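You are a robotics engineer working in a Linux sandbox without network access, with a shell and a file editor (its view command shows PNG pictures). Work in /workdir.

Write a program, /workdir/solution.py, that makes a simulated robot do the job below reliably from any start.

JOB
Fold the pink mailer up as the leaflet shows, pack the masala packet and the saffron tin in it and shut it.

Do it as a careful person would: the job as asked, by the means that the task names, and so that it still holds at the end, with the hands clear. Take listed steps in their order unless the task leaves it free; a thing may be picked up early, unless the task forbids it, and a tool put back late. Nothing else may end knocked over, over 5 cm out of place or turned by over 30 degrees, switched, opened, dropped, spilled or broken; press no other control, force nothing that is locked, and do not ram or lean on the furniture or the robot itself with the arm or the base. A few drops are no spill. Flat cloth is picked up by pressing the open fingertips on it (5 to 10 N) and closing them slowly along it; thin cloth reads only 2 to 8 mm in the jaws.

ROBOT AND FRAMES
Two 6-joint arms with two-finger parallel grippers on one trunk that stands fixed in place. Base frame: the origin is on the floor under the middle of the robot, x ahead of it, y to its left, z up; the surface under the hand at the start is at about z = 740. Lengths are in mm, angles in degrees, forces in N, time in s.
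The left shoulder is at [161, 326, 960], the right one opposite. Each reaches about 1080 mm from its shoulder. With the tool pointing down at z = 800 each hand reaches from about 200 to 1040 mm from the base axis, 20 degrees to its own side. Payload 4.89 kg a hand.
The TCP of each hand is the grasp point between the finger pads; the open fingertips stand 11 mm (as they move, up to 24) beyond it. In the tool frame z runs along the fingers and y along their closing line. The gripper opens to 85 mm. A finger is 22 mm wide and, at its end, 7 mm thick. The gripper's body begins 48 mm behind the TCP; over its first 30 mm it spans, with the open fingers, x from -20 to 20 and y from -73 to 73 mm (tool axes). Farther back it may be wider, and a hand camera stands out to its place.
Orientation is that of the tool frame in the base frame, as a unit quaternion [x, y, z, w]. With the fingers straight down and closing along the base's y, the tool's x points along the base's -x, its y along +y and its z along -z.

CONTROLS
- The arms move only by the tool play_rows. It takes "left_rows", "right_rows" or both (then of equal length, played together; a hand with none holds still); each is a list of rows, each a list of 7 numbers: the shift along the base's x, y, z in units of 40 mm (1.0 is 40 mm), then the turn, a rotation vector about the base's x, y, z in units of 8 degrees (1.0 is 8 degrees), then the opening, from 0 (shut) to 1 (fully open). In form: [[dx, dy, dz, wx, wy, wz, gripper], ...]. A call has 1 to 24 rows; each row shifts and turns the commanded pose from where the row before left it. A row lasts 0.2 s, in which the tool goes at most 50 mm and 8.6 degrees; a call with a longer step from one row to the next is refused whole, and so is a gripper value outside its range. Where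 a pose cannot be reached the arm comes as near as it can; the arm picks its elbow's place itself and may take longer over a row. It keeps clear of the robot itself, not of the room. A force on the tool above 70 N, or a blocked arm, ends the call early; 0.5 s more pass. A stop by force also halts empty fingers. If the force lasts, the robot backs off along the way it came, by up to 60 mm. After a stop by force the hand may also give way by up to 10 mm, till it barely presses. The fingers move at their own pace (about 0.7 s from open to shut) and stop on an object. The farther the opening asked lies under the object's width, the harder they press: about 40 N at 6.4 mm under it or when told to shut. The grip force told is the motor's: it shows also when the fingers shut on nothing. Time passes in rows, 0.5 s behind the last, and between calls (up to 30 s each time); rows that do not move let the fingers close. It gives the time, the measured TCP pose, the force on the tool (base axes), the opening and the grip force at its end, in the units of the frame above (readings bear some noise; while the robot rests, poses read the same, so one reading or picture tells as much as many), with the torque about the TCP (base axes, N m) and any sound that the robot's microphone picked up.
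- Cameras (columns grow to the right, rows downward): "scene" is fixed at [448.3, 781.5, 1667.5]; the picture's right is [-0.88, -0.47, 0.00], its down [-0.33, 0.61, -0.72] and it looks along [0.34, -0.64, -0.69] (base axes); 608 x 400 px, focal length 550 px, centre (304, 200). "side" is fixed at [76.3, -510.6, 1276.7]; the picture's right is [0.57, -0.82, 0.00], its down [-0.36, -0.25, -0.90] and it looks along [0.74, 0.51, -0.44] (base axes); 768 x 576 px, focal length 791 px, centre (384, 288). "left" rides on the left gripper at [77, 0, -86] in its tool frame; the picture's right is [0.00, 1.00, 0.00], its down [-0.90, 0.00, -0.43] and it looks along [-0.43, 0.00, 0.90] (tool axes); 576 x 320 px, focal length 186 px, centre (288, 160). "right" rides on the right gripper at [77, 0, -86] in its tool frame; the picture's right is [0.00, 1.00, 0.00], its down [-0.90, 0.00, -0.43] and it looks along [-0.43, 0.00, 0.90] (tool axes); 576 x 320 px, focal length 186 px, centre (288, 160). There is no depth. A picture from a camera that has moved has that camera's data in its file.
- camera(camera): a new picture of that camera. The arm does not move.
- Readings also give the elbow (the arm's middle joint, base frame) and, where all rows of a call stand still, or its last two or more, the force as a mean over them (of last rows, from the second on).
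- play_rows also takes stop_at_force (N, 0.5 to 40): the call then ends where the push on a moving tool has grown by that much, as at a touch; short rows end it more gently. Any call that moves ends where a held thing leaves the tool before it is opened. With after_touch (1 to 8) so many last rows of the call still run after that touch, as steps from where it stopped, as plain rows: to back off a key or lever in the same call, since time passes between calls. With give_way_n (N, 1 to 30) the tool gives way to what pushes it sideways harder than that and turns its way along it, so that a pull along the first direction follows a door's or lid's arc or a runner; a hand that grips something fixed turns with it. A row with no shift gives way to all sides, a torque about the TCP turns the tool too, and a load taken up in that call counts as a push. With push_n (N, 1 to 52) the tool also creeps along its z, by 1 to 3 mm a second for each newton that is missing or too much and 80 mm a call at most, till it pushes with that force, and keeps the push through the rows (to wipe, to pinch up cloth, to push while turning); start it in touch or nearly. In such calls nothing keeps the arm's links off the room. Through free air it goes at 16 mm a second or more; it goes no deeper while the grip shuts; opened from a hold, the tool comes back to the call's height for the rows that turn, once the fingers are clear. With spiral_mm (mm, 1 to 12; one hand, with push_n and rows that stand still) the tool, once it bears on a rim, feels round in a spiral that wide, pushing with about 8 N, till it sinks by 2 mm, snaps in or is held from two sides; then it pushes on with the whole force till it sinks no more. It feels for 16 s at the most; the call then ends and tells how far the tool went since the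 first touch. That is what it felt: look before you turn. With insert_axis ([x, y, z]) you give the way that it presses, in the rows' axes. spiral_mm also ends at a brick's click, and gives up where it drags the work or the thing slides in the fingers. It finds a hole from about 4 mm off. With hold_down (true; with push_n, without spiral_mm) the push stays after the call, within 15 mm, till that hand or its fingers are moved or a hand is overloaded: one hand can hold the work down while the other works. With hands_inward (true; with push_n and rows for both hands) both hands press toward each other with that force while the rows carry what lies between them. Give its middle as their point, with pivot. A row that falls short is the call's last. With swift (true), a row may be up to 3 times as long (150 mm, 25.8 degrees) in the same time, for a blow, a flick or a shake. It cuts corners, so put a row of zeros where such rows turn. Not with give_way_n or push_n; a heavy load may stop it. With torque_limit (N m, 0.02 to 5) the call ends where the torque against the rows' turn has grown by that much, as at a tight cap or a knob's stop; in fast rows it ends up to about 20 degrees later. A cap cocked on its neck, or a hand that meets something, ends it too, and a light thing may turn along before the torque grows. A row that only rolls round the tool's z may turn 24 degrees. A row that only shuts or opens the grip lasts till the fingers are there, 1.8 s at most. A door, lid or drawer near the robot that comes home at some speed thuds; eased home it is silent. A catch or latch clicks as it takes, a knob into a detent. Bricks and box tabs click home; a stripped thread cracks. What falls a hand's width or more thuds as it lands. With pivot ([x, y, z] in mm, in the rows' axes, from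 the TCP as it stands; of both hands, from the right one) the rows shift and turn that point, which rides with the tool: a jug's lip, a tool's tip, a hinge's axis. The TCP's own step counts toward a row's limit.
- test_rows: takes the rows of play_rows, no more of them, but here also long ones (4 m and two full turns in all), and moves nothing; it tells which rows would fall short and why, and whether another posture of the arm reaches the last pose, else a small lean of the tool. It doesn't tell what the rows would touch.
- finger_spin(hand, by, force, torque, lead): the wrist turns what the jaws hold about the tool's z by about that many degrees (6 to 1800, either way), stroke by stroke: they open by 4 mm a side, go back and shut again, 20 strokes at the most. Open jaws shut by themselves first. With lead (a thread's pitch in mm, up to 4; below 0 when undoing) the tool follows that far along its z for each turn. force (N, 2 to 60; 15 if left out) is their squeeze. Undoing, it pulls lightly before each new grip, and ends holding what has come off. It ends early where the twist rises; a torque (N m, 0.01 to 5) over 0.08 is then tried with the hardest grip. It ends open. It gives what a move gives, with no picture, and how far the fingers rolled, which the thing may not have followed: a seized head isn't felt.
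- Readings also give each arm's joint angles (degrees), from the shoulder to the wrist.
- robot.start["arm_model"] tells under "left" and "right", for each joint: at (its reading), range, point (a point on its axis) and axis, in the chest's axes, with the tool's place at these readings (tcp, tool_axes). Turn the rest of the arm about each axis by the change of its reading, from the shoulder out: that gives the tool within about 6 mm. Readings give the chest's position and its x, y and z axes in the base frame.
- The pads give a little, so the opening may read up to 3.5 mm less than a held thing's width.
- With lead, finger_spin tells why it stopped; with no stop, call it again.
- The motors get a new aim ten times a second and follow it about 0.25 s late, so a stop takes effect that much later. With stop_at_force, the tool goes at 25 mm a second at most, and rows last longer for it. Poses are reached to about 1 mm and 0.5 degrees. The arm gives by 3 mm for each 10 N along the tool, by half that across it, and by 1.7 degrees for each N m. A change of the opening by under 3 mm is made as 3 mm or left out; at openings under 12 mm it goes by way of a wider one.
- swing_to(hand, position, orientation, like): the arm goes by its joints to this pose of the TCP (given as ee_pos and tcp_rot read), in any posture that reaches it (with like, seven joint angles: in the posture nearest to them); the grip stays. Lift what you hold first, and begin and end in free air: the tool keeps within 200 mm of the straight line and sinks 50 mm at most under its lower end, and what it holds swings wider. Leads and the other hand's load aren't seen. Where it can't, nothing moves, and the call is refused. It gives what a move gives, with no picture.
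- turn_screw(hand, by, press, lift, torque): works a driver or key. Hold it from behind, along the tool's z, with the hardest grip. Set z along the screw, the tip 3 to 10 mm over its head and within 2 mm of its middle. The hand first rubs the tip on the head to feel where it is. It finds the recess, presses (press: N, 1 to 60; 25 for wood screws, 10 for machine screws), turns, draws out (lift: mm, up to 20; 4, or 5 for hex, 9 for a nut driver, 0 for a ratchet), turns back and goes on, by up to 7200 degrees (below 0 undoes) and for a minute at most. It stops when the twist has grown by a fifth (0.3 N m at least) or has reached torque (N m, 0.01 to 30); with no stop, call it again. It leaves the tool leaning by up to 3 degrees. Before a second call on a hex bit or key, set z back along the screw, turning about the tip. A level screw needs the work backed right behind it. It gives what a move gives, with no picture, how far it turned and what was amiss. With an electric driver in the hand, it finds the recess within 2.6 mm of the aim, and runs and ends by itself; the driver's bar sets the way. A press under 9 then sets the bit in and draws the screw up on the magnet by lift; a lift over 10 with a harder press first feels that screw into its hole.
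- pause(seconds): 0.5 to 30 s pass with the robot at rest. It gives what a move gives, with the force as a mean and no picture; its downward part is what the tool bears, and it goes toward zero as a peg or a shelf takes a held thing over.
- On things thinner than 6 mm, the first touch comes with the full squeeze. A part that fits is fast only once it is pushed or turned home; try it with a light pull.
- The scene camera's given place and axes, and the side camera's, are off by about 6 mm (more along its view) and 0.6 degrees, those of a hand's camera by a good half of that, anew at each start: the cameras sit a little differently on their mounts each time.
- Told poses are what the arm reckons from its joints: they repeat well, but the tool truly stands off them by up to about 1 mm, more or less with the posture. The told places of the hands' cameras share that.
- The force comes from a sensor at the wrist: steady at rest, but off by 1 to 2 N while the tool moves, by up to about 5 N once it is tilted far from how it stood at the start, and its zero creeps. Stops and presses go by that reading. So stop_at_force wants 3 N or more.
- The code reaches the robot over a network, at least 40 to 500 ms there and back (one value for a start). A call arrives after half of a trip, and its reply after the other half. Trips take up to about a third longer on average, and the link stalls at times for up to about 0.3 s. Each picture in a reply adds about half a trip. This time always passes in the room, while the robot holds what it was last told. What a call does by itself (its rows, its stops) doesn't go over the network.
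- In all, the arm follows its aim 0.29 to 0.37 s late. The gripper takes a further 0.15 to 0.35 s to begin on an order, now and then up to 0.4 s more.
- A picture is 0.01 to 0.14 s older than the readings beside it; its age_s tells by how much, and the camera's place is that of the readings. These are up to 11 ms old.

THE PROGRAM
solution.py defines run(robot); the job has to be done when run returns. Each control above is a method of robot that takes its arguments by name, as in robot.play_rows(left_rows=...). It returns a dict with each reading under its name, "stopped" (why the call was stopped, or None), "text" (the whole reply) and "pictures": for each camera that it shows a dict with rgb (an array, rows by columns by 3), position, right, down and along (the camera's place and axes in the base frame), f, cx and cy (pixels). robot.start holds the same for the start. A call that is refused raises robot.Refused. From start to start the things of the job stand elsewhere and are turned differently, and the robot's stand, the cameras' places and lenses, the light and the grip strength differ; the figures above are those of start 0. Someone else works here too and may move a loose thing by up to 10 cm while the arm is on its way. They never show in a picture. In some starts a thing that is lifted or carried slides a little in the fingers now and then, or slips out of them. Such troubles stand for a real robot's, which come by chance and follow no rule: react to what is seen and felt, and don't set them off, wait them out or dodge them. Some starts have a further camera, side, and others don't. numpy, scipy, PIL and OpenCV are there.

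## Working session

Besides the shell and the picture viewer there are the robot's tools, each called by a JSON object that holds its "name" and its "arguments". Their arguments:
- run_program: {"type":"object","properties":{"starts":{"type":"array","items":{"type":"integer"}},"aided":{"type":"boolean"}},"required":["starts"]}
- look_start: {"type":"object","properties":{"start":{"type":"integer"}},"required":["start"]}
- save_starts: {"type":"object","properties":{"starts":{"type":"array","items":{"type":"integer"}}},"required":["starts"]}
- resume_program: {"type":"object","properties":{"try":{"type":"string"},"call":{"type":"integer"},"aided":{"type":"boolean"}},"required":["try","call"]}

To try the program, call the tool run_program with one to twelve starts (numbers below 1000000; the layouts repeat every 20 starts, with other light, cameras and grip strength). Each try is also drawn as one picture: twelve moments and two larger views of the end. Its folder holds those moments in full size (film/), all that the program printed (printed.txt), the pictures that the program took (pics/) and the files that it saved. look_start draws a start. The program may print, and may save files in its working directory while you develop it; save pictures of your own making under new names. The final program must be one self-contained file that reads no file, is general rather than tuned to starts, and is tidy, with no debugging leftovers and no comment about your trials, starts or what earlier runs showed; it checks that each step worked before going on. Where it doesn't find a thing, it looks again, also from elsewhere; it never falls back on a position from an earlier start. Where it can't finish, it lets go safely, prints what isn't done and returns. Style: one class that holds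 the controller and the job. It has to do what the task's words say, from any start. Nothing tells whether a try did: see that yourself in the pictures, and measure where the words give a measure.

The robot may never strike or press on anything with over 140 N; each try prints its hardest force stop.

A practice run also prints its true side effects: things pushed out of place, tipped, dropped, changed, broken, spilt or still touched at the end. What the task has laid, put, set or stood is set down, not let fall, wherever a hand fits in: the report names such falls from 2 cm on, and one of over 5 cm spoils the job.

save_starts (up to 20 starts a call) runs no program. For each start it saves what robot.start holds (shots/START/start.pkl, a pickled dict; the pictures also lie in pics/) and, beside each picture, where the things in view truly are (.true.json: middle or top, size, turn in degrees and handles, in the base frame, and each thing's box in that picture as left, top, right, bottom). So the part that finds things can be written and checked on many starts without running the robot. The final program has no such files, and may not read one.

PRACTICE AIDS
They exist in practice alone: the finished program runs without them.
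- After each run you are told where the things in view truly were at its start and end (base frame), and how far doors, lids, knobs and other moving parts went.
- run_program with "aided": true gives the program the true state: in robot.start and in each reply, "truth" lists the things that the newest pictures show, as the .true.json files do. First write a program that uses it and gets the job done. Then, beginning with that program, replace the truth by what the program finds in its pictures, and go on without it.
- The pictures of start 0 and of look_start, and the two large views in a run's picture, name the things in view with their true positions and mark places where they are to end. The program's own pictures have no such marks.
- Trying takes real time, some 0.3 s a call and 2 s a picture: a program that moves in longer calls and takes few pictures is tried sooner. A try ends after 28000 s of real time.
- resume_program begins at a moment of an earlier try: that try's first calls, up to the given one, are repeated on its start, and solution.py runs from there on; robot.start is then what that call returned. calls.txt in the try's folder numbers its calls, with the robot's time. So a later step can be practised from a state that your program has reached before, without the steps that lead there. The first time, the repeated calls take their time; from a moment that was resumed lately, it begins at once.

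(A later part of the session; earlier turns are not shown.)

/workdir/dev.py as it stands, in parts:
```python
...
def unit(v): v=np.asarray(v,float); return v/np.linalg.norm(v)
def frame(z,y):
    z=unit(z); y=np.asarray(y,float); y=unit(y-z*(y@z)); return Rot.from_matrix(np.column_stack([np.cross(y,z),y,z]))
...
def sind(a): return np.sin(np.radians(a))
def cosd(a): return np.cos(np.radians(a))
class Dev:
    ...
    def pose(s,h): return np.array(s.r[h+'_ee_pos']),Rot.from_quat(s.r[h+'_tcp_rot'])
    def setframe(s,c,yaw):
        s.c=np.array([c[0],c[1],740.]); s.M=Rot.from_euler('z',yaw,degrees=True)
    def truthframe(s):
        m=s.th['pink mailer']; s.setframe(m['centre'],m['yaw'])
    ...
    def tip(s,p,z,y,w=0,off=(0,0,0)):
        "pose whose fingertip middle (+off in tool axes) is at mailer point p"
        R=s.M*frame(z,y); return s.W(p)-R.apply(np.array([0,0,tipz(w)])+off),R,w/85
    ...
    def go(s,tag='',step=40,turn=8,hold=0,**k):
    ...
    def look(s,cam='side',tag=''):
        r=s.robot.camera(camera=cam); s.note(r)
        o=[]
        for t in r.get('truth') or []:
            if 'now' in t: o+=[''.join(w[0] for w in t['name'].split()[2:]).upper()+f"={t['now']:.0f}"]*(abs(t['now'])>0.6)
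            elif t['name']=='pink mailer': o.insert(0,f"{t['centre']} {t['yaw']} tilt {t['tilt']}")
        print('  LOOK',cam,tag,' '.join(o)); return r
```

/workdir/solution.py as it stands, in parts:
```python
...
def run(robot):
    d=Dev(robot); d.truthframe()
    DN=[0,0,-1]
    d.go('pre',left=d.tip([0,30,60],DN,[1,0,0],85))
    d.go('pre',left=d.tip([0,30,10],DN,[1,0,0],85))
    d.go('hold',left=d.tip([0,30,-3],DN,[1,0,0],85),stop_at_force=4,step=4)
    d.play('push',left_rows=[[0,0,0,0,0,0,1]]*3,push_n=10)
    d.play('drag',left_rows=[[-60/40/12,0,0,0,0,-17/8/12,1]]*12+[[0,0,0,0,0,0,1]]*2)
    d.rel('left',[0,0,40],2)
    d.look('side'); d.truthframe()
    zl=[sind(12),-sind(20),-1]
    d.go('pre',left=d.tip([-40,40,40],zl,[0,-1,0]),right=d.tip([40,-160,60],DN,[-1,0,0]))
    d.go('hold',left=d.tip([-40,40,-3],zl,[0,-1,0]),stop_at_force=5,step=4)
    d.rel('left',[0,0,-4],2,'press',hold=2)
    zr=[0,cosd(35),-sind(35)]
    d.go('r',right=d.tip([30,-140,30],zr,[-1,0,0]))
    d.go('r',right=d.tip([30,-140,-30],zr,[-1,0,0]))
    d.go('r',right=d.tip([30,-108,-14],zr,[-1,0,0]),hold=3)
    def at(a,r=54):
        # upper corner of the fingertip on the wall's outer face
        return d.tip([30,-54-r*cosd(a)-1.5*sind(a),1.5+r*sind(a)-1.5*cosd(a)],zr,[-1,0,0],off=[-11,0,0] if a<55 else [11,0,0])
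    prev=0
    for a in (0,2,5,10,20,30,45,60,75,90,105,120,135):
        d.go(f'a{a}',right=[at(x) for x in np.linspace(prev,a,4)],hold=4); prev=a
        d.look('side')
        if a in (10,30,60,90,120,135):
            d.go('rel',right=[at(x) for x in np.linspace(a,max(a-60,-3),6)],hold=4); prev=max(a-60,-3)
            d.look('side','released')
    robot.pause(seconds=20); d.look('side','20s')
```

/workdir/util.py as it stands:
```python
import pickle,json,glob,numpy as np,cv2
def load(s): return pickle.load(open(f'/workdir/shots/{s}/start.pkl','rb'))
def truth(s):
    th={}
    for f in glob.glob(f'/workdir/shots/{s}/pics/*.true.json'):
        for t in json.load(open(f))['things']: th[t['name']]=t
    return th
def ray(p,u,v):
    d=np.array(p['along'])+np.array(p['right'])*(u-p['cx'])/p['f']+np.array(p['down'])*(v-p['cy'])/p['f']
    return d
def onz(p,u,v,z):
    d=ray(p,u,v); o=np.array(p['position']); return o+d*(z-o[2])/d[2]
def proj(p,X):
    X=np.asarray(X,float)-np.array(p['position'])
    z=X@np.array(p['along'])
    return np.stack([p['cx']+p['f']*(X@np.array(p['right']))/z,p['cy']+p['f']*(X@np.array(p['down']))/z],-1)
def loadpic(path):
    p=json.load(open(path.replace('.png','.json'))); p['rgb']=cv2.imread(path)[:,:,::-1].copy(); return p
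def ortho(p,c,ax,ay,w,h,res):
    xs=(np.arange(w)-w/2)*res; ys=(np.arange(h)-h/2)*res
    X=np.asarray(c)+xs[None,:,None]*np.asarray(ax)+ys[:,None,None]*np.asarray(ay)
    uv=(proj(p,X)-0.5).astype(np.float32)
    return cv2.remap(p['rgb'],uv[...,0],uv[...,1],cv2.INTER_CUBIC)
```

```bash
cd /workdir; python3 - <<'E'
s=open('solution.py').read()
a=s.index("    d.go('pre',left=d.tip([0,30,60]"); b=s.index("    d.look('side'); d.truthframe()")
s=s[:a]+s[b:]
s=s.replace("d=Dev(robot); d.truthframe()","d=Dev(robot)")
s=s.replace("    zl=","    p,R=d.pose('left'); d.go('turn',left=(p+[0,0,30],Rot.from_quat([0,1,0,0]),0))\n    zl=")
s=s.replace("zl,[0,-1,0])","zl,[0,1,0])")
open('solution.py','w').write(s)
E
```

```text
(no output)
```

{"name": "resume_program", "arguments": {"try": "006_start4", "call": 6, "aided": true}}

```text
start 4: the program ran to its end; ended at 105 s after 48 calls; force stops 0; side effects: gift mailer is still touched; gift mailer front is still touched; picture: runs/007_start4/film.png
truly, at the start (base frame, mm): pink mailer middle [734.0, -31.0, 741.0], turned -73.0 degrees; masala packet middle [805.0, 284.0, 749.0], turned 86.0 degrees; pink mailer inside top [738.0, -30.0, 743.0], turned -73.0 degrees; saffron tin middle [905.0, -335.0, 749.0], turned -39.0 degrees; pink mailer left inner wall middle [679.0, 153.0, 741.0], turned to 0.0 degrees (shut 90.0, open 0.0); pink mailer left wall top middle [689.0, 119.0, 741.0], turned to 0.0 degrees (shut 90.0, open 0.0); pink mailer left outer wall middle [699.0, 85.0, 741.0], turned to -0.0 degrees (shut 90.0, open 0.0); pink mailer left back ear middle [784.0, 97.0, 741.0], turned to 0.0 degrees (shut 90.0, open 0.0); pink mailer left front ear middle [621.0, 48.0, 741.0],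 turned to -0.0 degrees (shut 90.0, open 0.0); pink mailer left lid wing middle [869.0, 115.0, 741.0], turned to 0.0 degrees (shut 90.0, open 0.0); pink mailer right inner wall middle [789.0, -215.0, 741.0], turned to 0.0 degrees (shut 90.0, open 0.0); pink mailer right front ear middle [684.0, -160.0, 741.0], turned to -0.0 degrees (shut 90.0, open 0.0); pink mailer right wall top middle [779.0, -181.0, 741.0], turned to 0.0 degrees (shut 90.0, open 0.0); pink mailer back wall middle [817.0, -6.0, 741.0], turned to -0.0 degrees (shut 90.0, open 0.0); pink mailer right outer wall middle [769.0, -147.0, 741.0], turned to -0.0 degrees (shut 90.0, open 0.0); pink mailer front wall middle [651.0, -56.0, 741.0], turned to 0.0 degrees (shut 90.0, open 0.0)
truly, at the end (base frame, mm): pink mailer middle [705.0, -30.0, 766.0], turned -69.0 degrees; masala packet middle [805.0, 284.0, 749.0], turned 86.0 degrees; pink mailer inside top [709.0, -29.0, 765.0], turned -69.0 degrees; saffron tin middle [905.0, -335.0, 749.0], turned -39.0 degrees; pink mailer front wall middle [635.0, -57.0, 809.0], turned to 8.0 degrees (shut 90.0, open 0.0); pink mailer back wall middle [780.0, -1.0, 742.0], turned to 26.9 degrees (shut 90.0, open 0.0); pink mailer left back ear middle [740.0, 100.0, 742.0], turned to 1.2 degrees (shut 90.0, open 0.0); pink mailer left outer wall middle [663.0, 83.0, 768.0], turned to 4.9 degrees (shut 90.0, open 0.0); pink mailer right front ear middle [675.0, -158.0, 808.0], turned to 0.0 degrees (shut 90.0, open 0.0); pink mailer left front ear middle [597.0, 45.0, 808.0], turned to 0.0 degrees (shut 90.0, open 0.0); pink mailer left wall top middle [651.0, 117.0, 771.0], turned to -0.0 degrees (shut 90.0, open 0.0); pink mailer lid middle [859.0, 29.0,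 742.0], turned to -0.0 degrees (shut 90.0, open 0.0); pink mailer left lid wing middle [823.0, 123.0, 742.0], turned to 0.2 degrees (shut 90.0, open 0.0); pink mailer left inner wall middle [640.0, 150.0, 774.0], turned to -0.0 degrees (shut 90.0, open 0.0); pink mailer right back ear middle [818.0, -103.0, 742.0], turned to 0.0 degrees (shut 90.0, open 0.0); pink mailer right outer wall middle [749.0, -143.0, 767.0], turned to 2.6 degrees (shut 90.0, open 0.0)
truly, parts that move: pink mailer left inner wall turns from 90 (shut) to 0 (open) degrees: 0 at the start, 0 to 0 on the way, -0 at the end; pink mailer left wall top turns from 90 (shut) to 0 (open) degrees: 0 at the start, 0 to 0 on the way, -0 at the end; pink mailer left outer wall turns from 90 (shut) to 0 (open) degrees: -0 at the start, -0 to 5.8 on the way, 4.9 at the end; pink mailer left back ear turns from 90 (shut) to 0 (open) degrees: 0 at the start, 0 to 1.2 on the way, 1.2 at the end; pink mailer left front ear turns from 90 (shut) to 0 (open) degrees: -0 at the start, -0 to 0.1 on the way, 0 at the end; pink mailer left lid wing turns from 90 (shut) to 0 (open) degrees: 0 at the start, 0 to 0.2 on the way, 0.2 at the end; pink mailer right inner wall turns from 90 (shut) to 0 (open) degrees: 0 at the start, 0 to 0 on the way, 0 at the end; pink mailer right front ear turns from 90 (shut) to 0 (open) degrees: -0 at the start, -0 to -0 on the way, 0 at the end
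d [684.0, -30.0, 742.0] -81.0 tilt 0 FW=3
a20 t=47.4 L[-39.3  41.3   5.8] F[-2.1  1.3 11.1] w0.0 R[  30.  -111.4    9.7] F[-0.4 -2.4 -1.9] w0.0
  LOOK side  [685.0, -30.0, 748.0] -81.0 tilt 6 FW=5 BW=6 LOW=1
a30 t=50.0 L[-39.4  41.6   6.2] F[-2.1  1.4 12.1] w0.0 R[  29.7 -108.    18.3] F[-0.5 -2.3 -2.1] w0.0
  LOOK side  [685.0, -30.0, 750.0] -81.0 tilt 9 FW=7 BW=9 LOW=1
rel t=53.0 L[-39.4  41.4   4.5] F[-1.5  1.6  8.8] w0.0 R[  30.4 -114.1  -11. ] F[-1.4 -1.7 -0.2] w0.0
  LOOK side released [685.0, -31.0, 742.0] -81.0 tilt 0 FW=3 LOW=1
a45 t=55.5 L[-39.1  42.    6.9] F[-1.5  2.1 12.9] w0.0 R[  29.7 -100.    29. ] F[-0.6 -3.7 -1.8] w0.0
  LOOK side  [687.0, -31.0, 754.0] -81.0 tilt 13 FW=9 BW=13 LOW=2
a60 t=58.1 L[-39.1  43.6   9.4] F[-1.2  4.8 17.1] w0.0 R[ 29.9 -76.3  56.7] F[-0.8 -5.1 -0.5] w0.0
  LOOK side  [691.0, -30.0, 764.0] -80.0 tilt 25 FW=11 BW=25 LOW=4
rel t=61.1 L[-39.   41.3   4.6] F[-0.5  2.3  8.9] w0.0 R[  29.8 -113.2   -9.1] F[-1.3 -1.   0.4] w0.0
  LOOK side released [685.0, -31.0, 742.0] -80.0 tilt 1 FW=3 BW=8 LOW=1
a75 t=63.9 L[-39.1  44.2  10.6] F[-1.1  5.8 19.8] w0.0 R[ 30.5 -63.8  62.9] F[-0. -5. -3.] w0.0
  LOOK side  [693.0, -30.0, 769.0] -80.0 tilt 30 FW=9 BW=30 LOW=4
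a90 t=66.4 L[-39.  45.  12.] F[-0.8  7.6 21.4] w0.0 R[ 29.9 -49.9  64.3] F[-0.7 -6.2  0. ] w0.0
  LOOK side  [696.0, -30.0, 773.0] -80.0 tilt 35 FW=6 BW=35 LOW=5
rel t=69.4 L[-39.1  41.8   6.2] F[-0.8  1.6 12.4] w0.0 R[  30.2 -106.3   17.8] F[-0.5 -0.4  0.2] w0.0
  LOOK side released [686.0, -31.0, 751.0] -80.0 tilt 10 FW=4 BW=13 LOW=3
a105 t=72.3 L[-39.7  45.8  12.1] F[-1.7  8.3 21.4] w0.0 R[ 29.5 -36.2  62.4] F[ 0.1 -6.2  0. ] w0.0
  LOOK side  [698.0, -29.0, 776.0] -80.0 tilt 39 FW=2 BW=39 LOW=5
a120 t=74.9 L[-39.2  46.7  12.4] F[-0.7 10.4 21.7] w0.0 R[ 30.7 -22.6  58.5] F[-0.5 -6.5  0.3] w0.0
  LOOK side  [701.0, -30.0, 777.0] -79.0 tilt 42 FW=1 BW=42 LOW=6
rel t=77.9 L[-39.7  43.5   9. ] F[-2.4  4.6 17.4] w0.0 R[ 29.9 -74.   56.4] F[-0.4 -0.7 -1.7] w0.0
  LOOK side released [691.0, -31.0, 766.0] -79.0 tilt 27 FW=6 BW=27 LOW=5
a135 t=80.5 L[-41.2  47.8  13.3] F[-5.6 12.2 24.1] w0.0 R[ 30.3 -11.8  49.5] F[ 1.8 -6.7 -2.5] w0.0
  LOOK side  [712.0, -27.0, 773.0] -68.0 tilt 35 FW=9 BW=35 LBE=1 LOW=6 ROW=3
rel t=83.5 L[-40.5  44.3  11. ] F[-4.   5.  21.2] w0.0 R[ 29.3 -62.2  62. ] F[ 0.3 -0.8 -2.5] w0.0
  LOOK side released [705.0, -30.0, 766.0] -69.0 tilt 27 FW=8 BW=27 LBE=1 LOW=5 ROW=3
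  LOOK side 20s [705.0, -30.0, 766.0] -69.0 tilt 27 FW=8 BW=27 LBE=1 LOW=5 ROW=3
```

```bash
cd /workdir; head -22 runs/007_start4/printed.txt
```

```text
  LOOK side  [683.0, -30.0, 741.0] -82.0 tilt 0
turn t=19.2 L[-5.9 20.2 52.7] F[-0.3 -0.5 -0.1] w0.0 R[291.  -28.2 293.9] F[-0.  -0.8 -0.4] w85.3
pre t=22.1 L[-39.7  39.6  40. ] F[-1.1  0.4  1. ] w0.0 R[  40.5 -159.5   59.4] F[0.2 0.3 0. ] w0.0
hold t=25.1 L[-39.7  40.2   5.4] F[-1.   0.5  2.4] w0.0 R[  40.8 -159.4   59.6] F[ 0.4  0.1 -0.1] w0.0 STOP stopped in row 11 (left hand): touch
press t=26.6 L[-39.7  40.2   4.6] F[-1.8 -1.7  9.3] w0.0 R[  40.7 -159.6   59.8] F[0.4 0.4 0.2] w0.0
r t=28.8 L[-39.7  40.3   4.6] F[-2.  -1.5  9.5] w0.0 R[  29.4 -140.1   30.8] F[-0.5 -0.5  0.4] w0.0
r t=30.2 L[-39.7  40.3   4.6] F[-2.1 -1.5  9.8] w0.0 R[  30.1 -140.2  -30.8] F[-0.8 -0.8  0.1] w0.0
r t=31.8 L[-39.6  40.7   4.8] F[-1.4 -0.5  9.3] w0.0 R[  30.3 -108.1  -14.2] F[-0.8 -1.7 -0.4] w0.0
a0 t=34.1 L[-39.6  40.7   4.8] F[-1.5 -0.8  9.6] w0.0 R[  29.6 -113.8   -8.8] F[-1.1 -0.4 -0.9] w0.0
  LOOK side  [684.0, -30.0, 743.0] -82.0 tilt 1 FW=3 BW=1
a2 t=36.7 L[-39.6  40.7   4.9] F[-1.6 -0.7  9.9] w0.0 R[  30.4 -115.    -7.3] F[-0.7 -0.5 -1. ] w0.0
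  LOOK side  [684.0, -30.0, 743.0] -82.0 tilt 2 FW=3 BW=2
a5 t=39.3 L[-39.5  40.8   5.2] F[-1.5 -0.2 10.1] w0.0 R[  30.4 -114.2   -4.2] F[-0.9 -0.9 -1.5] w0.0
  LOOK side  [684.0, -30.0, 744.0] -82.0 tilt 3 FW=3 BW=3
a10 t=41.9 L[-39.5  41.    5.4] F[-1.3  0.3 10.4] w0.0 R[  29.9 -113.8    0.7] F[-1.1 -1.8 -1.4] w0.0
  LOOK side  [684.0, -30.0, 745.0] -81.0 tilt 4 FW=4 BW=4
rel t=44.9 L[-39.5  40.8   4.7] F[-1.2  0.2  9. ] w0.0 R[  30.  -114.3  -12.4] F[-1.1 -1.2 -0.1] w0.0
  LOOK side released [684.0, -30.0, 742.0] -81.0 tilt 0 FW=3
a20 t=47.4 L[-39.3  41.3   5.8] F[-2.1  1.3 11.1] w0.0 R[  30.  -111.4    9.7] F[-0.4 -2.4 -1.9] w0.0
  LOOK side  [685.0, -30.0, 748.0] -81.0 tilt 6 FW=5 BW=6 LOW=1
a30 t=50.0 L[-39.4  41.6   6.2] F[-2.1  1.4 12.1] w0.0 R[  29.7 -108.    18.3] F[-0.5 -2.3 -2.1] w0.0
  LOOK side  [685.0, -30.0, 750.0] -81.0 tilt 9 FW=7 BW=9 LOW=1
```

```bash
cd /workdir; python3 - <<'E'
s=open('solution.py').read()
s=s.replace("[-40,40,40]","[-50,0,40]").replace("[-40,40,-3]","[-50,0,-3]").replace("[0,0,-4],2","[0,0,-10],2")
s=s.replace("(0,2,5,10,20,30,45,60,75,90,105,120,135)","(0,5,10,20,30,45,60,90,105,120,130)").replace("(10,30,60,90,120,135)","(10,30,60,90,105,120,130)")
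s=s.replace("    def at(a,r=54):","""    def at(a,r=54):
        pitch=35+min(a,90)*0.3
        zr=[0,cosd(pitch),-sind(pitch)]
        n=np.array([0,sind(a),cosd(a)]); x=frame(zr,[-1,0,0]).apply([1,0,0])
        return d.tip([30,-54-r*cosd(a)-1.5*sind(a),1.5+r*sind(a)-1.5*cosd(a)],zr,[-1,0,0],off=[11*np.clip(10*(x@n),-1,1),0,0])
    def at0(a,r=54):""")
s=s.replace("d.tip([30,-108,-14]","d.tip([30,-114,-14]")
s=s.replace("a-60,-3","a-70,-3")
open('solution.py','w').write(s)
E
```

```text
(no output)
```

{"name": "resume_program", "arguments": {"try": "006_start4", "call": 6, "aided": true}}

```text
start 4: the program ran to its end; ended at 103 s after 46 calls; force stops 0; side effects: gift mailer is still touched; picture: runs/008_start4/film.png
truly, at the start (base frame, mm): pink mailer middle [734.0, -31.0, 741.0], turned -73.0 degrees; masala packet middle [805.0, 284.0, 749.0], turned 86.0 degrees; pink mailer inside top [738.0, -30.0, 743.0], turned -73.0 degrees; saffron tin middle [905.0, -335.0, 749.0], turned -39.0 degrees; pink mailer left inner wall middle [679.0, 153.0, 741.0], turned to 0.0 degrees (shut 90.0, open 0.0); pink mailer left wall top middle [689.0, 119.0, 741.0], turned to 0.0 degrees (shut 90.0, open 0.0); pink mailer left outer wall middle [699.0, 85.0, 741.0], turned to -0.0 degrees (shut 90.0, open 0.0); pink mailer left back ear middle [784.0, 97.0, 741.0], turned to 0.0 degrees (shut 90.0, open 0.0); pink mailer left front ear middle [621.0, 48.0, 741.0], turned to -0.0 degrees (shut 90.0, open 0.0); pink mailer left lid wing middle [869.0, 115.0, 741.0], turned to 0.0 degrees (shut 90.0, open 0.0); pink mailer right inner wall middle [789.0, -215.0, 741.0], turned to 0.0 degrees (shut 90.0, open 0.0); pink mailer right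 front ear middle [684.0, -160.0, 741.0], turned to -0.0 degrees (shut 90.0, open 0.0); pink mailer right wall top middle [779.0, -181.0, 741.0], turned to 0.0 degrees (shut 90.0, open 0.0); pink mailer back wall middle [817.0, -6.0, 741.0], turned to -0.0 degrees (shut 90.0, open 0.0); pink mailer right outer wall middle [769.0, -147.0, 741.0], turned to -0.0 degrees (shut 90.0, open 0.0); pink mailer front wall middle [651.0, -56.0, 741.0], turned to 0.0 degrees (shut 90.0, open 0.0)
truly, at the end (base frame, mm): pink mailer middle [687.0, -30.0, 741.0], turned -80.0 degrees; masala packet middle [805.0, 284.0, 749.0], turned 86.0 degrees; pink mailer inside top [691.0, -29.0, 743.0], turned -80.0 degrees; saffron tin middle [905.0, -335.0, 749.0], turned -39.0 degrees; pink mailer front wall middle [621.0, -41.0, 771.0], turned to 67.5 degrees (shut 90.0, open 0.0); pink mailer left outer wall middle [666.0, 89.0, 741.0], turned to 0.0 degrees (shut 90.0, open 0.0); pink mailer left front ear middle [604.0, 66.0, 770.0], turned to 0.0 degrees (shut 90.0, open 0.0); pink mailer right front ear middle [640.0, -148.0, 770.0], turned to 0.0 degrees (shut 90.0, open 0.0); pink mailer left back ear middle [752.0, 91.0, 742.0], turned to 0.3 degrees (shut 90.0, open 0.0); pink mailer back wall middle [772.0, -16.0, 741.0], turned to 0.0 degrees (shut 90.0, open 0.0); pink mailer left wall top middle [661.0, 125.0, 742.0], turned to -0.0 degrees (shut 90.0, open 0.0); pink mailer left inner wall middle [655.0, 159.0, 742.0], turned to -0.0 degrees (shut 90.0, open 0.0); pink mailer right outer wall middle [707.0, -149.0, 742.0], turned to 0.0 degrees (shut 90.0, open 0.0); pink mailer left lid wing middle [839.0, 98.0, 742.0], turned to 0.1 degrees (shut 90.0, open 0.0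); pink mailer lid middle [856.0, -2.0, 742.0], turned to -0.0 degrees (shut 90.0, open 0.0); pink mailer right wall top middle [713.0, -185.0, 742.0], turned to -0.0 degrees (shut 90.0, open 0.0)
truly, parts that move: pink mailer left inner wall turns from 90 (shut) to 0 (open) degrees: 0 at the start, 0 to 0 on the way, -0 at the end; pink mailer left wall top turns from 90 (shut) to 0 (open) degrees: 0 at the start, 0 to 0 on the way, -0 at the end; pink mailer left outer wall turns from 90 (shut) to 0 (open) degrees: -0 at the start, -0 to -0 on the way, 0 at the end; pink mailer left back ear turns from 90 (shut) to 0 (open) degrees: 0 at the start, 0 to 0.4 on the way, 0.3 at the end; pink mailer left front ear turns from 90 (shut) to 0 (open) degrees: -0 at the start, -0 to 0.1 on the way, 0 at the end; pink mailer left lid wing turns from 90 (shut) to 0 (open) degrees: 0 at the start, 0 to 0.1 on the way, 0.1 at the end; pink mailer right inner wall turns from 90 (shut) to 0 (open) degrees: 0 at the start, 0 to 0 on the way, 0 at the end; pink mailer right front ear turns from 90 (shut) to 0 (open) degrees: -0 at the start, -0 to -0 on the way, 0 at the end
. ] w0.0
  LOOK side  [684.0, -30.0, 741.0] -82.0 tilt 0 FW=14
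rel t=42.0 L[-49.9   0.7   4.1] F[-2.3 -3.3 22.5] w0.0 R[  30.1 -113.9  -11.6] F[-0.8 -1.8 -0.2] w0.0
  LOOK side released [684.0, -30.0, 741.0] -82.0 tilt 0 FW=3
a20 t=44.6 L[-49.6   0.8   4.1] F[-1.9 -2.5 22.3] w0.0 R[  30.2 -112.6    9.4] F[-1.2 -1.3 -4.2] w0.0
  LOOK side  [685.0, -30.0, 741.0] -81.0 tilt 0 FW=22
a30 t=47.1 L[-49.6   0.9   4.1] F[-1.7 -2.2 22.3] w0.0 R[  29.8 -109.5   19.8] F[-0.3 -2.3 -3. ] w0.0
  LOOK side  [685.0, -30.0, 741.0] -81.0 tilt 0 FW=31
rel t=50.1 L[-49.6   0.9   4.1] F[-1.4 -2.1 22.1] w0.0 R[  29.6 -113.3  -12. ] F[-1.1 -0.5  0. ] w0.0
  LOOK side released [685.0, -30.0, 741.0] -81.0 tilt 0 FW=13
a45 t=52.7 L[-49.5   1.6   4.1] F[-1.  -1.4 21.9] w0.0 R[  30.5 -102.4   31.5] F[-0.7 -1.7 -3. ] w0.0
  LOOK side  [685.0, -30.0, 741.0] -81.0 tilt 0 FW=43
a60 t=55.3 L[-49.5   1.7   4.1] F[-1.1 -1.1 21.9] w0.0 R[ 29.5 -90.8  40.7] F[-1.8 -3.  -0.2] w0.0
  LOOK side  [686.0, -30.0, 741.0] -81.0 tilt 0 FW=57
rel t=58.2 L[-49.5   1.7   4.1] F[-0.6 -0.9 21.7] w0.0 R[  30.5 -113.5  -12.2] F[-0.8 -1.   0.9] w0.0
  LOOK side released [686.0, -30.0, 741.0] -81.0 tilt 0 FW=28
a90 t=61.4 L[-49.5   2.1   4.1] F[-0.7  0.1 21.5] w0.0 R[ 29.7 -65.5  50.9] F[ 0.  -3.4 -0.6] w0.0
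  LOOK side  [686.0, -30.0, 741.0] -81.0 tilt 0 FW=85
rel t=64.5 L[-49.5   2.1   4.1] F[-0.4 -0.  21.5] w0.0 R[  29.5 -112.3    9.8] F[-0.7 -0.5  0.4] w0.0
  LOOK side released [686.0, -30.0, 741.0] -81.0 tilt 0 FW=44
a105 t=67.4 L[-49.5   2.2   4.2] F[-0.6  0.2 21.3] w0.0 R[ 30.7 -51.6  49.2] F[-0.7 -3.4 -0.8] w0.0
  LOOK side  [686.0, -30.0, 741.0] -80.0 tilt 0 FW=100
rel t=70.5 L[-49.5   2.2   4.1] F[-1.   0.3 21.5] w0.0 R[  29.7 -106.2   23.3] F[-0.7 -0.5  0.2] w0.0
  LOOK side released [686.0, -30.0, 741.0] -80.0 tilt 0 FW=52
a120 t=73.3 L[-49.5   2.2   4.2] F[-0.3  0.6 21.3] w0.0 R[ 29.7 -38.7  44.8] F[-0.4 -2.8 -0.5] w0.0
  LOOK side  [687.0, -30.0, 741.0] -80.0 tilt 0 FW=115
rel t=76.2 L[-49.5   2.2   4.2] F[-0.6  0.3 21.3] w0.0 R[ 30.  -98.   33.8] F[-0.3 -0.5  0.2] w0.0
  LOOK side released [687.0, -30.0, 741.0] -80.0 tilt 0 FW=60
a130 t=79.0 L[-49.5   2.2   4.2] F[-0.6  0.5 21.3] w0.0 R[ 30.1 -30.6  38.7] F[-1.  -3.2  0.2] w0.0
  LOOK side  [687.0, -30.0, 741.0] -80.0 tilt 0 FW=126
rel t=82.0 L[-49.5   2.2   4.2] F[-0.7  0.4 21.6] w0.0 R[ 30.6 -90.2  41.1] F[ 0.2 -0.6 -0.1] w0.0
  LOOK side released [687.0, -30.0, 741.0] -80.0 tilt 0 FW=68
  LOOK side 20s [687.0, -30.0, 741.0] -80.0 tilt 0 FW=68
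```

```bash
cd /workdir; head -16 runs/008_start4/printed.txt | tail -9;  python3 sheet.py last side 4 684 -31 800 200 30 70
```

```text
r t=31.5 L[-50.1   0.2   4.1] F[-3.3 -4.9 22.9] w0.0 R[  30.1 -114.7  -13.8] F[ 0.4 -2.4  0.1] w0.0
a0 t=33.8 L[-50.    0.3   4.1] F[-3.5 -4.7 22.8] w0.0 R[  30.  -113.5   -9.5] F[ 0.1 -1.9 -1.6] w0.0
  LOOK side  [683.0, -30.0, 741.0] -82.0 tilt 0 FW=6
a5 t=36.4 L[-49.9   0.4   4.1] F[-3.1 -4.4 22.8] w0.0 R[  29.7 -114.8   -4.3] F[-0.6 -0.6 -2.9] w0.0
  LOOK side  [683.0, -30.0, 741.0] -82.0 tilt 0 FW=10
a10 t=39.0 L[-49.8   0.5   4.1] F[-2.3 -3.6 22.6] w0.0 R[  30.5 -114.1    1. ] F[ 1.1 -1.9 -4. ] w0.0
  LOOK side  [684.0, -30.0, 741.0] -82.0 tilt 0 FW=14
rel t=42.0 L[-49.9   0.7   4.1] F[-2.3 -3.3 22.5] w0.0 R[  30.1 -113.9  -11.6] F[-0.8 -1.8 -0.2] w0.0
  LOOK side released [684.0, -30.0, 741.0] -82.0 tilt 0 FW=3
/workdir/runs/008_start4 16
```

```bash
cd /workdir
cat > solution.py <<'E'
import sys; sys.path.insert(0,'/workdir')
from dev import *
def run(robot):
    d=Dev(robot); d.setframe([0,0],0)
    side=robot.start['pictures']['side']; print(side['position'],side['along'])
    d.go('l',left=(np.array([400,650,1100]),Rot.from_quat([0,1,0,0]),1))
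    P=np.array([620,150,930.])
    v=P-side['position']; v[2]=0; v=unit(v); n=np.array([-v[1],v[0],0])
    for y,g in ((n,1),(n,0.5),(n,0),(v,0),(v,1)):
        R=frame([0,0,-1],y)
        if R.apply([1,0,0])@[1,0.6,0]>0.3: R=frame([0,0,-1],-y)
        d.go('r',right=(P,R,g),hold=6); d.look('side'); print(d.r['right_ee_pos'],d.r['right_tcp_rot'])
    D=Rot.from_quat([0,1,0,0])
    d.go('r',right=(np.array([700,-60,900.]),D,0),left=(np.array([700,300,900.]),D,0))
    r=d.go('l',left=(np.array([700,-40,900.]),D,0),step=20); print(r['text'])
    d.look('side')
E
python3 - <<'E'
import os
for gl in ('osmesa','egl'):
    os.system(f'''MUJOCO_GL={gl} python3 -c "
import mujoco
m=mujoco.MjModel.from_xml_string('<mujoco><worldbody><geom size=\\"1\\"/></worldbody></mujoco>');d=mujoco.MjData(m);r=mujoco.Renderer(m);r.update_scene(d);print('{gl}',r.render().shape)" 2>&1 | tail -1''')
E
```

```text
AttributeError: 'NoneType' object has no attribute 'glGetError'
AttributeError: 'NoneType' object has no attribute 'eglQueryString'
```

View /workdir/v/s.png

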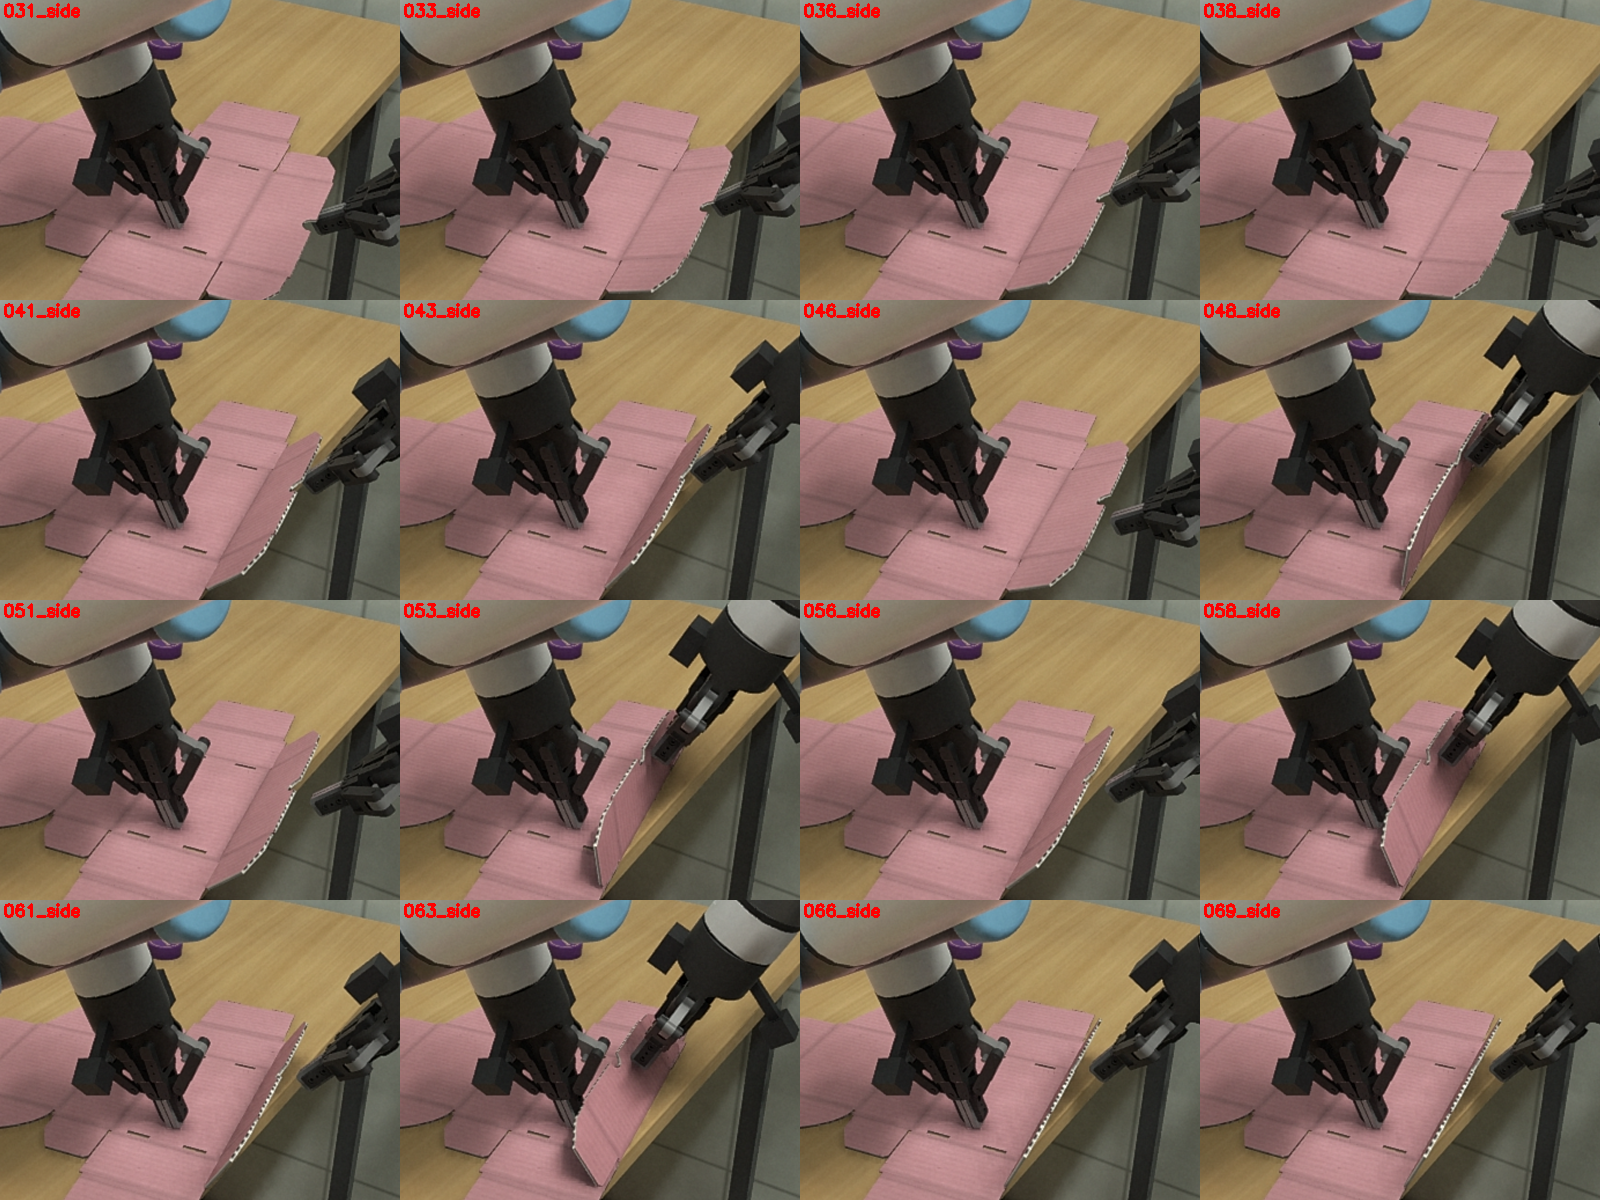

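{"name": "run_program", "arguments": {"starts": [4]}}

```text
start 4: the program ran to its end; ended at 28 s after 14 calls; force stops 0; side effects: none; picture: runs/009_start4/film.png
truly, at the start (base frame, mm): pink mailer middle [734.0, -31.0, 741.0], turned -73.0 degrees; masala packet middle [805.0, 284.0, 749.0], turned 86.0 degrees; pink mailer inside top [738.0, -30.0, 743.0], turned -73.0 degrees; saffron tin middle [905.0, -335.0, 749.0], turned -39.0 degrees; pink mailer left inner wall middle [679.0, 153.0, 741.0], turned to 0.0 degrees (shut 90.0, open 0.0); pink mailer left wall top middle [689.0, 119.0, 741.0], turned to 0.0 degrees (shut 90.0, open 0.0); pink mailer left outer wall middle [699.0, 85.0, 741.0], turned to -0.0 degrees (shut 90.0, open 0.0); pink mailer left back ear middle [784.0, 97.0, 741.0], turned to 0.0 degrees (shut 90.0, open 0.0); pink mailer left front ear middle [621.0, 48.0, 741.0], turned to -0.0 degrees (shut 90.0, open 0.0); pink mailer left lid wing middle [869.0, 115.0, 741.0], turned to 0.0 degrees (shut 90.0, open 0.0); pink mailer right inner wall middle [789.0, -215.0, 741.0], turned to 0.0 degrees (shut 90.0, open 0.0); pink mailer right front ear middle [684.0, -160.0, 741.0], turned to -0.0 degrees (shut 90.0, open 0.0); pink mailer right wall top middle [779.0, -181.0, 741.0], turned to 0.0 degrees (shut 90.0, open 0.0); pink mailer back wall middle [817.0, -6.0, 741.0], turned to -0.0 degrees (shut 90.0, open 0.0); pink mailer right outer wall middle [769.0, -147.0, 741.0], turned to -0.0 degrees (shut 90.0, open 0.0); pink mailer front wall middle [651.0, -56.0, 741.0], turned to 0.0 degrees (shut 90.0, open 0.0)
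truly, at the end (base frame, mm): pink mailer middle [734.0, -31.0, 741.0], turned -73.0 degrees; masala packet middle [805.0, 284.0, 749.0], turned 86.0 degrees; pink mailer inside top [738.0, -30.0, 743.0], turned -73.0 degrees; saffron tin middle [905.0, -335.0, 749.0], turned -39.0 degrees; pink mailer left outer wall middle [699.0, 85.0, 741.0], turned to -0.0 degrees (shut 90.0, open 0.0); pink mailer front wall middle [651.0, -56.0, 741.0], turned to 0.0 degrees (shut 90.0, open 0.0); pink mailer right front ear middle [684.0, -160.0, 741.0], turned to -0.0 degrees (shut 90.0, open 0.0); pink mailer left front ear middle [621.0, 48.0, 741.0], turned to -0.0 degrees (shut 90.0, open 0.0); pink mailer left wall top middle [689.0, 119.0, 741.0], turned to 0.0 degrees (shut 90.0, open 0.0); pink mailer right outer wall middle [769.0, -147.0, 741.0], turned to -0.0 degrees (shut 90.0, open 0.0); pink mailer left back ear middle [784.0, 97.0, 741.0], turned to 0.0 degrees (shut 90.0, open 0.0); pink mailer left inner wall middle [679.0, 153.0, 741.0], turned to 0.0 degrees (shut 90.0, open 0.0); pink mailer back wall middle [817.0, -6.0, 741.0], turned to -0.0 degrees (shut 90.0, open 0.0); pink mailer right wall top middle [779.0, -181.0, 741.0], turned to 0.0 degrees (shut 90.0, open 0.0); pink mailer right back ear middle [847.0, -111.0, 741.0], turned to 0.0 degrees (shut 90.0, open 0.0); pink mailer right inner wall middle [789.0, -215.0, 741.0], turned to 0.0 degrees (shut 90.0, open 0.0)
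truly, parts that move: pink mailer left inner wall turns from 90 (shut) to 0 (open) degrees: 0 at the start, 0 to 0 on the way, 0 at the end; pink mailer left wall top turns from 90 (shut) to 0 (open) degrees: 0 at the start, 0 to 0 on the way, 0 at the end; pink mailer left outer wall turns from 90 (shut) to 0 (open) degrees: -0 at the start, -0 to -0 on the way, -0 at the end; pink mailer left back ear turns from 90 (shut) to 0 (open) degrees: 0 at the start, 0 to 0 on the way, 0 at the end; pink mailer left front ear turns from 90 (shut) to 0 (open) degrees: -0 at the start, -0 to -0 on the way, -0 at the end; pink mailer left lid wing turns from 90 (shut) to 0 (open) degrees: 0 at the start, 0 to 0 on the way, 0 at the end; pink mailer right inner wall turns from 90 (shut) to 0 (open) degrees: 0 at the start, 0 to 0 on the way, 0 at the end; pink mailer right front ear turns from 90 (shut) to 0 (open) degrees: -0 at the start, -0 to -0 on the way, -0 at the end
[ 345.4  625.  1224.1] [ 0.5 -0.7 -0.4]
l t=3.5 L[400.5 649.8 348.1] F[0.  0.  0.2] w85.3 R[ 695.6 -322.   293.8] F[ 0.2 -0.3  0.1] w85.3
r t=8.1 L[400.5 649.9 348.1] F[-0.4 -0.3  0.1] w85.3 R[620.3 150.  179.5] F[-0.2 -0.1 -0.4] w85.3
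  LOOK side  
[620.3, 150.0, 930.6] [0.499, 0.866, -0.001, 0.001]
r t=10.5 L[400.5 649.8 348.1] F[-0.5 -0.1  0. ] w85.3 R[620.3 149.9 168.2] F[-0.2 -0.1  0. ] w42.4
  LOOK side  
[620.3, 150.0, 930.6] [0.499, 0.866, -0.001, 0.001]
r t=12.9 L[400.5 649.8 348.1] F[-0.4 -0.4 -0.2] w85.3 R[619.3 150.3 165.5] F[-0.3  0.   0. ] w0.0
  LOOK side  
[619.4, 150.3, 929.7] [0.499, 0.866, -0.001, -0.002]
r t=17.5 L[400.5 649.8 348.1] F[-0.4 -0.4 -0.4] w85.3 R[620.2 150.1 165.4] F[-0.3 -0.4  0. ] w0.0
  LOOK side  
[620.3, 150.1, 929.6] [-0.255, 0.967, 0.001, -0.002]
r t=19.9 L[400.5 649.8 348.1] F[-0.4 -0.3  0. ] w85.3 R[620.3 150.1 178.6] F[-0.2 -0.2 -0.1] w85.3
  LOOK side  
[620.3, 150.1, 929.7] [-0.26, 0.965, 0.001, -0.002]
r t=24.4 L[698.8 301.5 136.1] F[-0.4 -0.2 -0.3] w0.0 R[699.8 -61.  136. ] F[-0.5  0.  -0.2] w0.0
l t=28.1 L[703.6  33.3 136.6] F[-0.1 49.3  0.7] w0.0 R[703.1 -74.4 135.8] F[  0.2 -48.6  -0.5] w0.0 | left hand out of reach, approached as far as the arm can: row 15 (row 15: the arm would meet the other arm; short by 4.0 mm and 0.0 degrees)
t: 28.1
left_ee_pos: [703.6, 35.1, 900.7]
left_tcp_rot: [0.001, 0.999, -0.038, 0.0]
left_force: [-0.1, 49.3, 0.7]
left_torque: [-3.34, 0.15, -0.16]
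left_gripper_width: 0.0
left_finger_force: 30.6
left_joint angles: [19.2, 38.9, 0.0, 73.9, 114.2, 85.9, 19.1]
left_elbow: [310.1, 326.2, 1291.0]
left hand out of reach, approached as far as the arm can: row 15 (row 15: the arm would meet the other arm; short by 4.0 mm and 0.0 degrees)
right_ee_pos: [702.9, -76.4, 899.9]
right_tcp_rot: [0.003, 0.999, 0.041, 0.005]
right_force: [0.2, -48.6, -0.5]
right_torque: [3.21, -0.14, 0.14]
right_gripper_width: 0.0
right_finger_force: 29.3
right_joint angles: [16.1, 36.0, 0.0, 79.0, 116.9, 85.7, 16.4]
right_elbow: [298.2, -343.7, 1304.0]
left joints allow a turn about the tool's z of: [190.0, -150.0]
chest position: [0.2, 0.3, 960.0]
chest axes: [[1.0, -0.0001, 0.0], [0.0001, 1.0, 0.0], [0.0, 0.0, 1.0]]
  LOOK side
```

```bash
cd /workdir; python3 - <<'E'
from util import *
from scipy.spatial.transform import Rotation as Rot
fs=sorted(glob.glob('runs/009_start4/pics/*_side.png'))[1:6]
P=[([620.3,150,930.6],[0.499,0.866,0,0],1),([620.3,150,930.6],[0.499,0.866,0,0],1),([619.4,150.3,929.7],[0.499,0.866,0,0],1),([620.3,150.1,929.6],[-0.255,0.967,0,0],0)]
ims=[]
for f,(p,q,ax) in zip(fs,P):
    R=Rot.from_quat(q).as_matrix(); pic=loadpic(f)
    im=ortho(pic,np.array(p)-70*R[:,2],R[:,ax],R[:,2],480,480,0.5)[:,:,::-1].astype(float)
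    im=(255*(im/255)**0.55).astype(np.uint8).copy()
    for k in range(-100,101,20): cv2.line(im,(240+2*k,470),(240+2*k,480),(0,0,255)); cv2.putText(im,str(k),(230+2*k,468),0,0.35,(0,0,255))
    for k in range(-180,41,20): cv2.line(im,(0,380+2*k),(10,380+2*k),(0,0,255)); cv2.putText(im,str(k),(12,384+2*k),0,0.35,(0,0,255))
    ims.append(im)
cv2.imwrite('v/a.png',cv2.resize(np.vstack([np.hstack(ims[:2]),np.hstack(ims[2:])]),None,fx=1.3,fy=1.3,interpolation=cv2.INTER_CUBIC))
E
```

```text
(no output)
```

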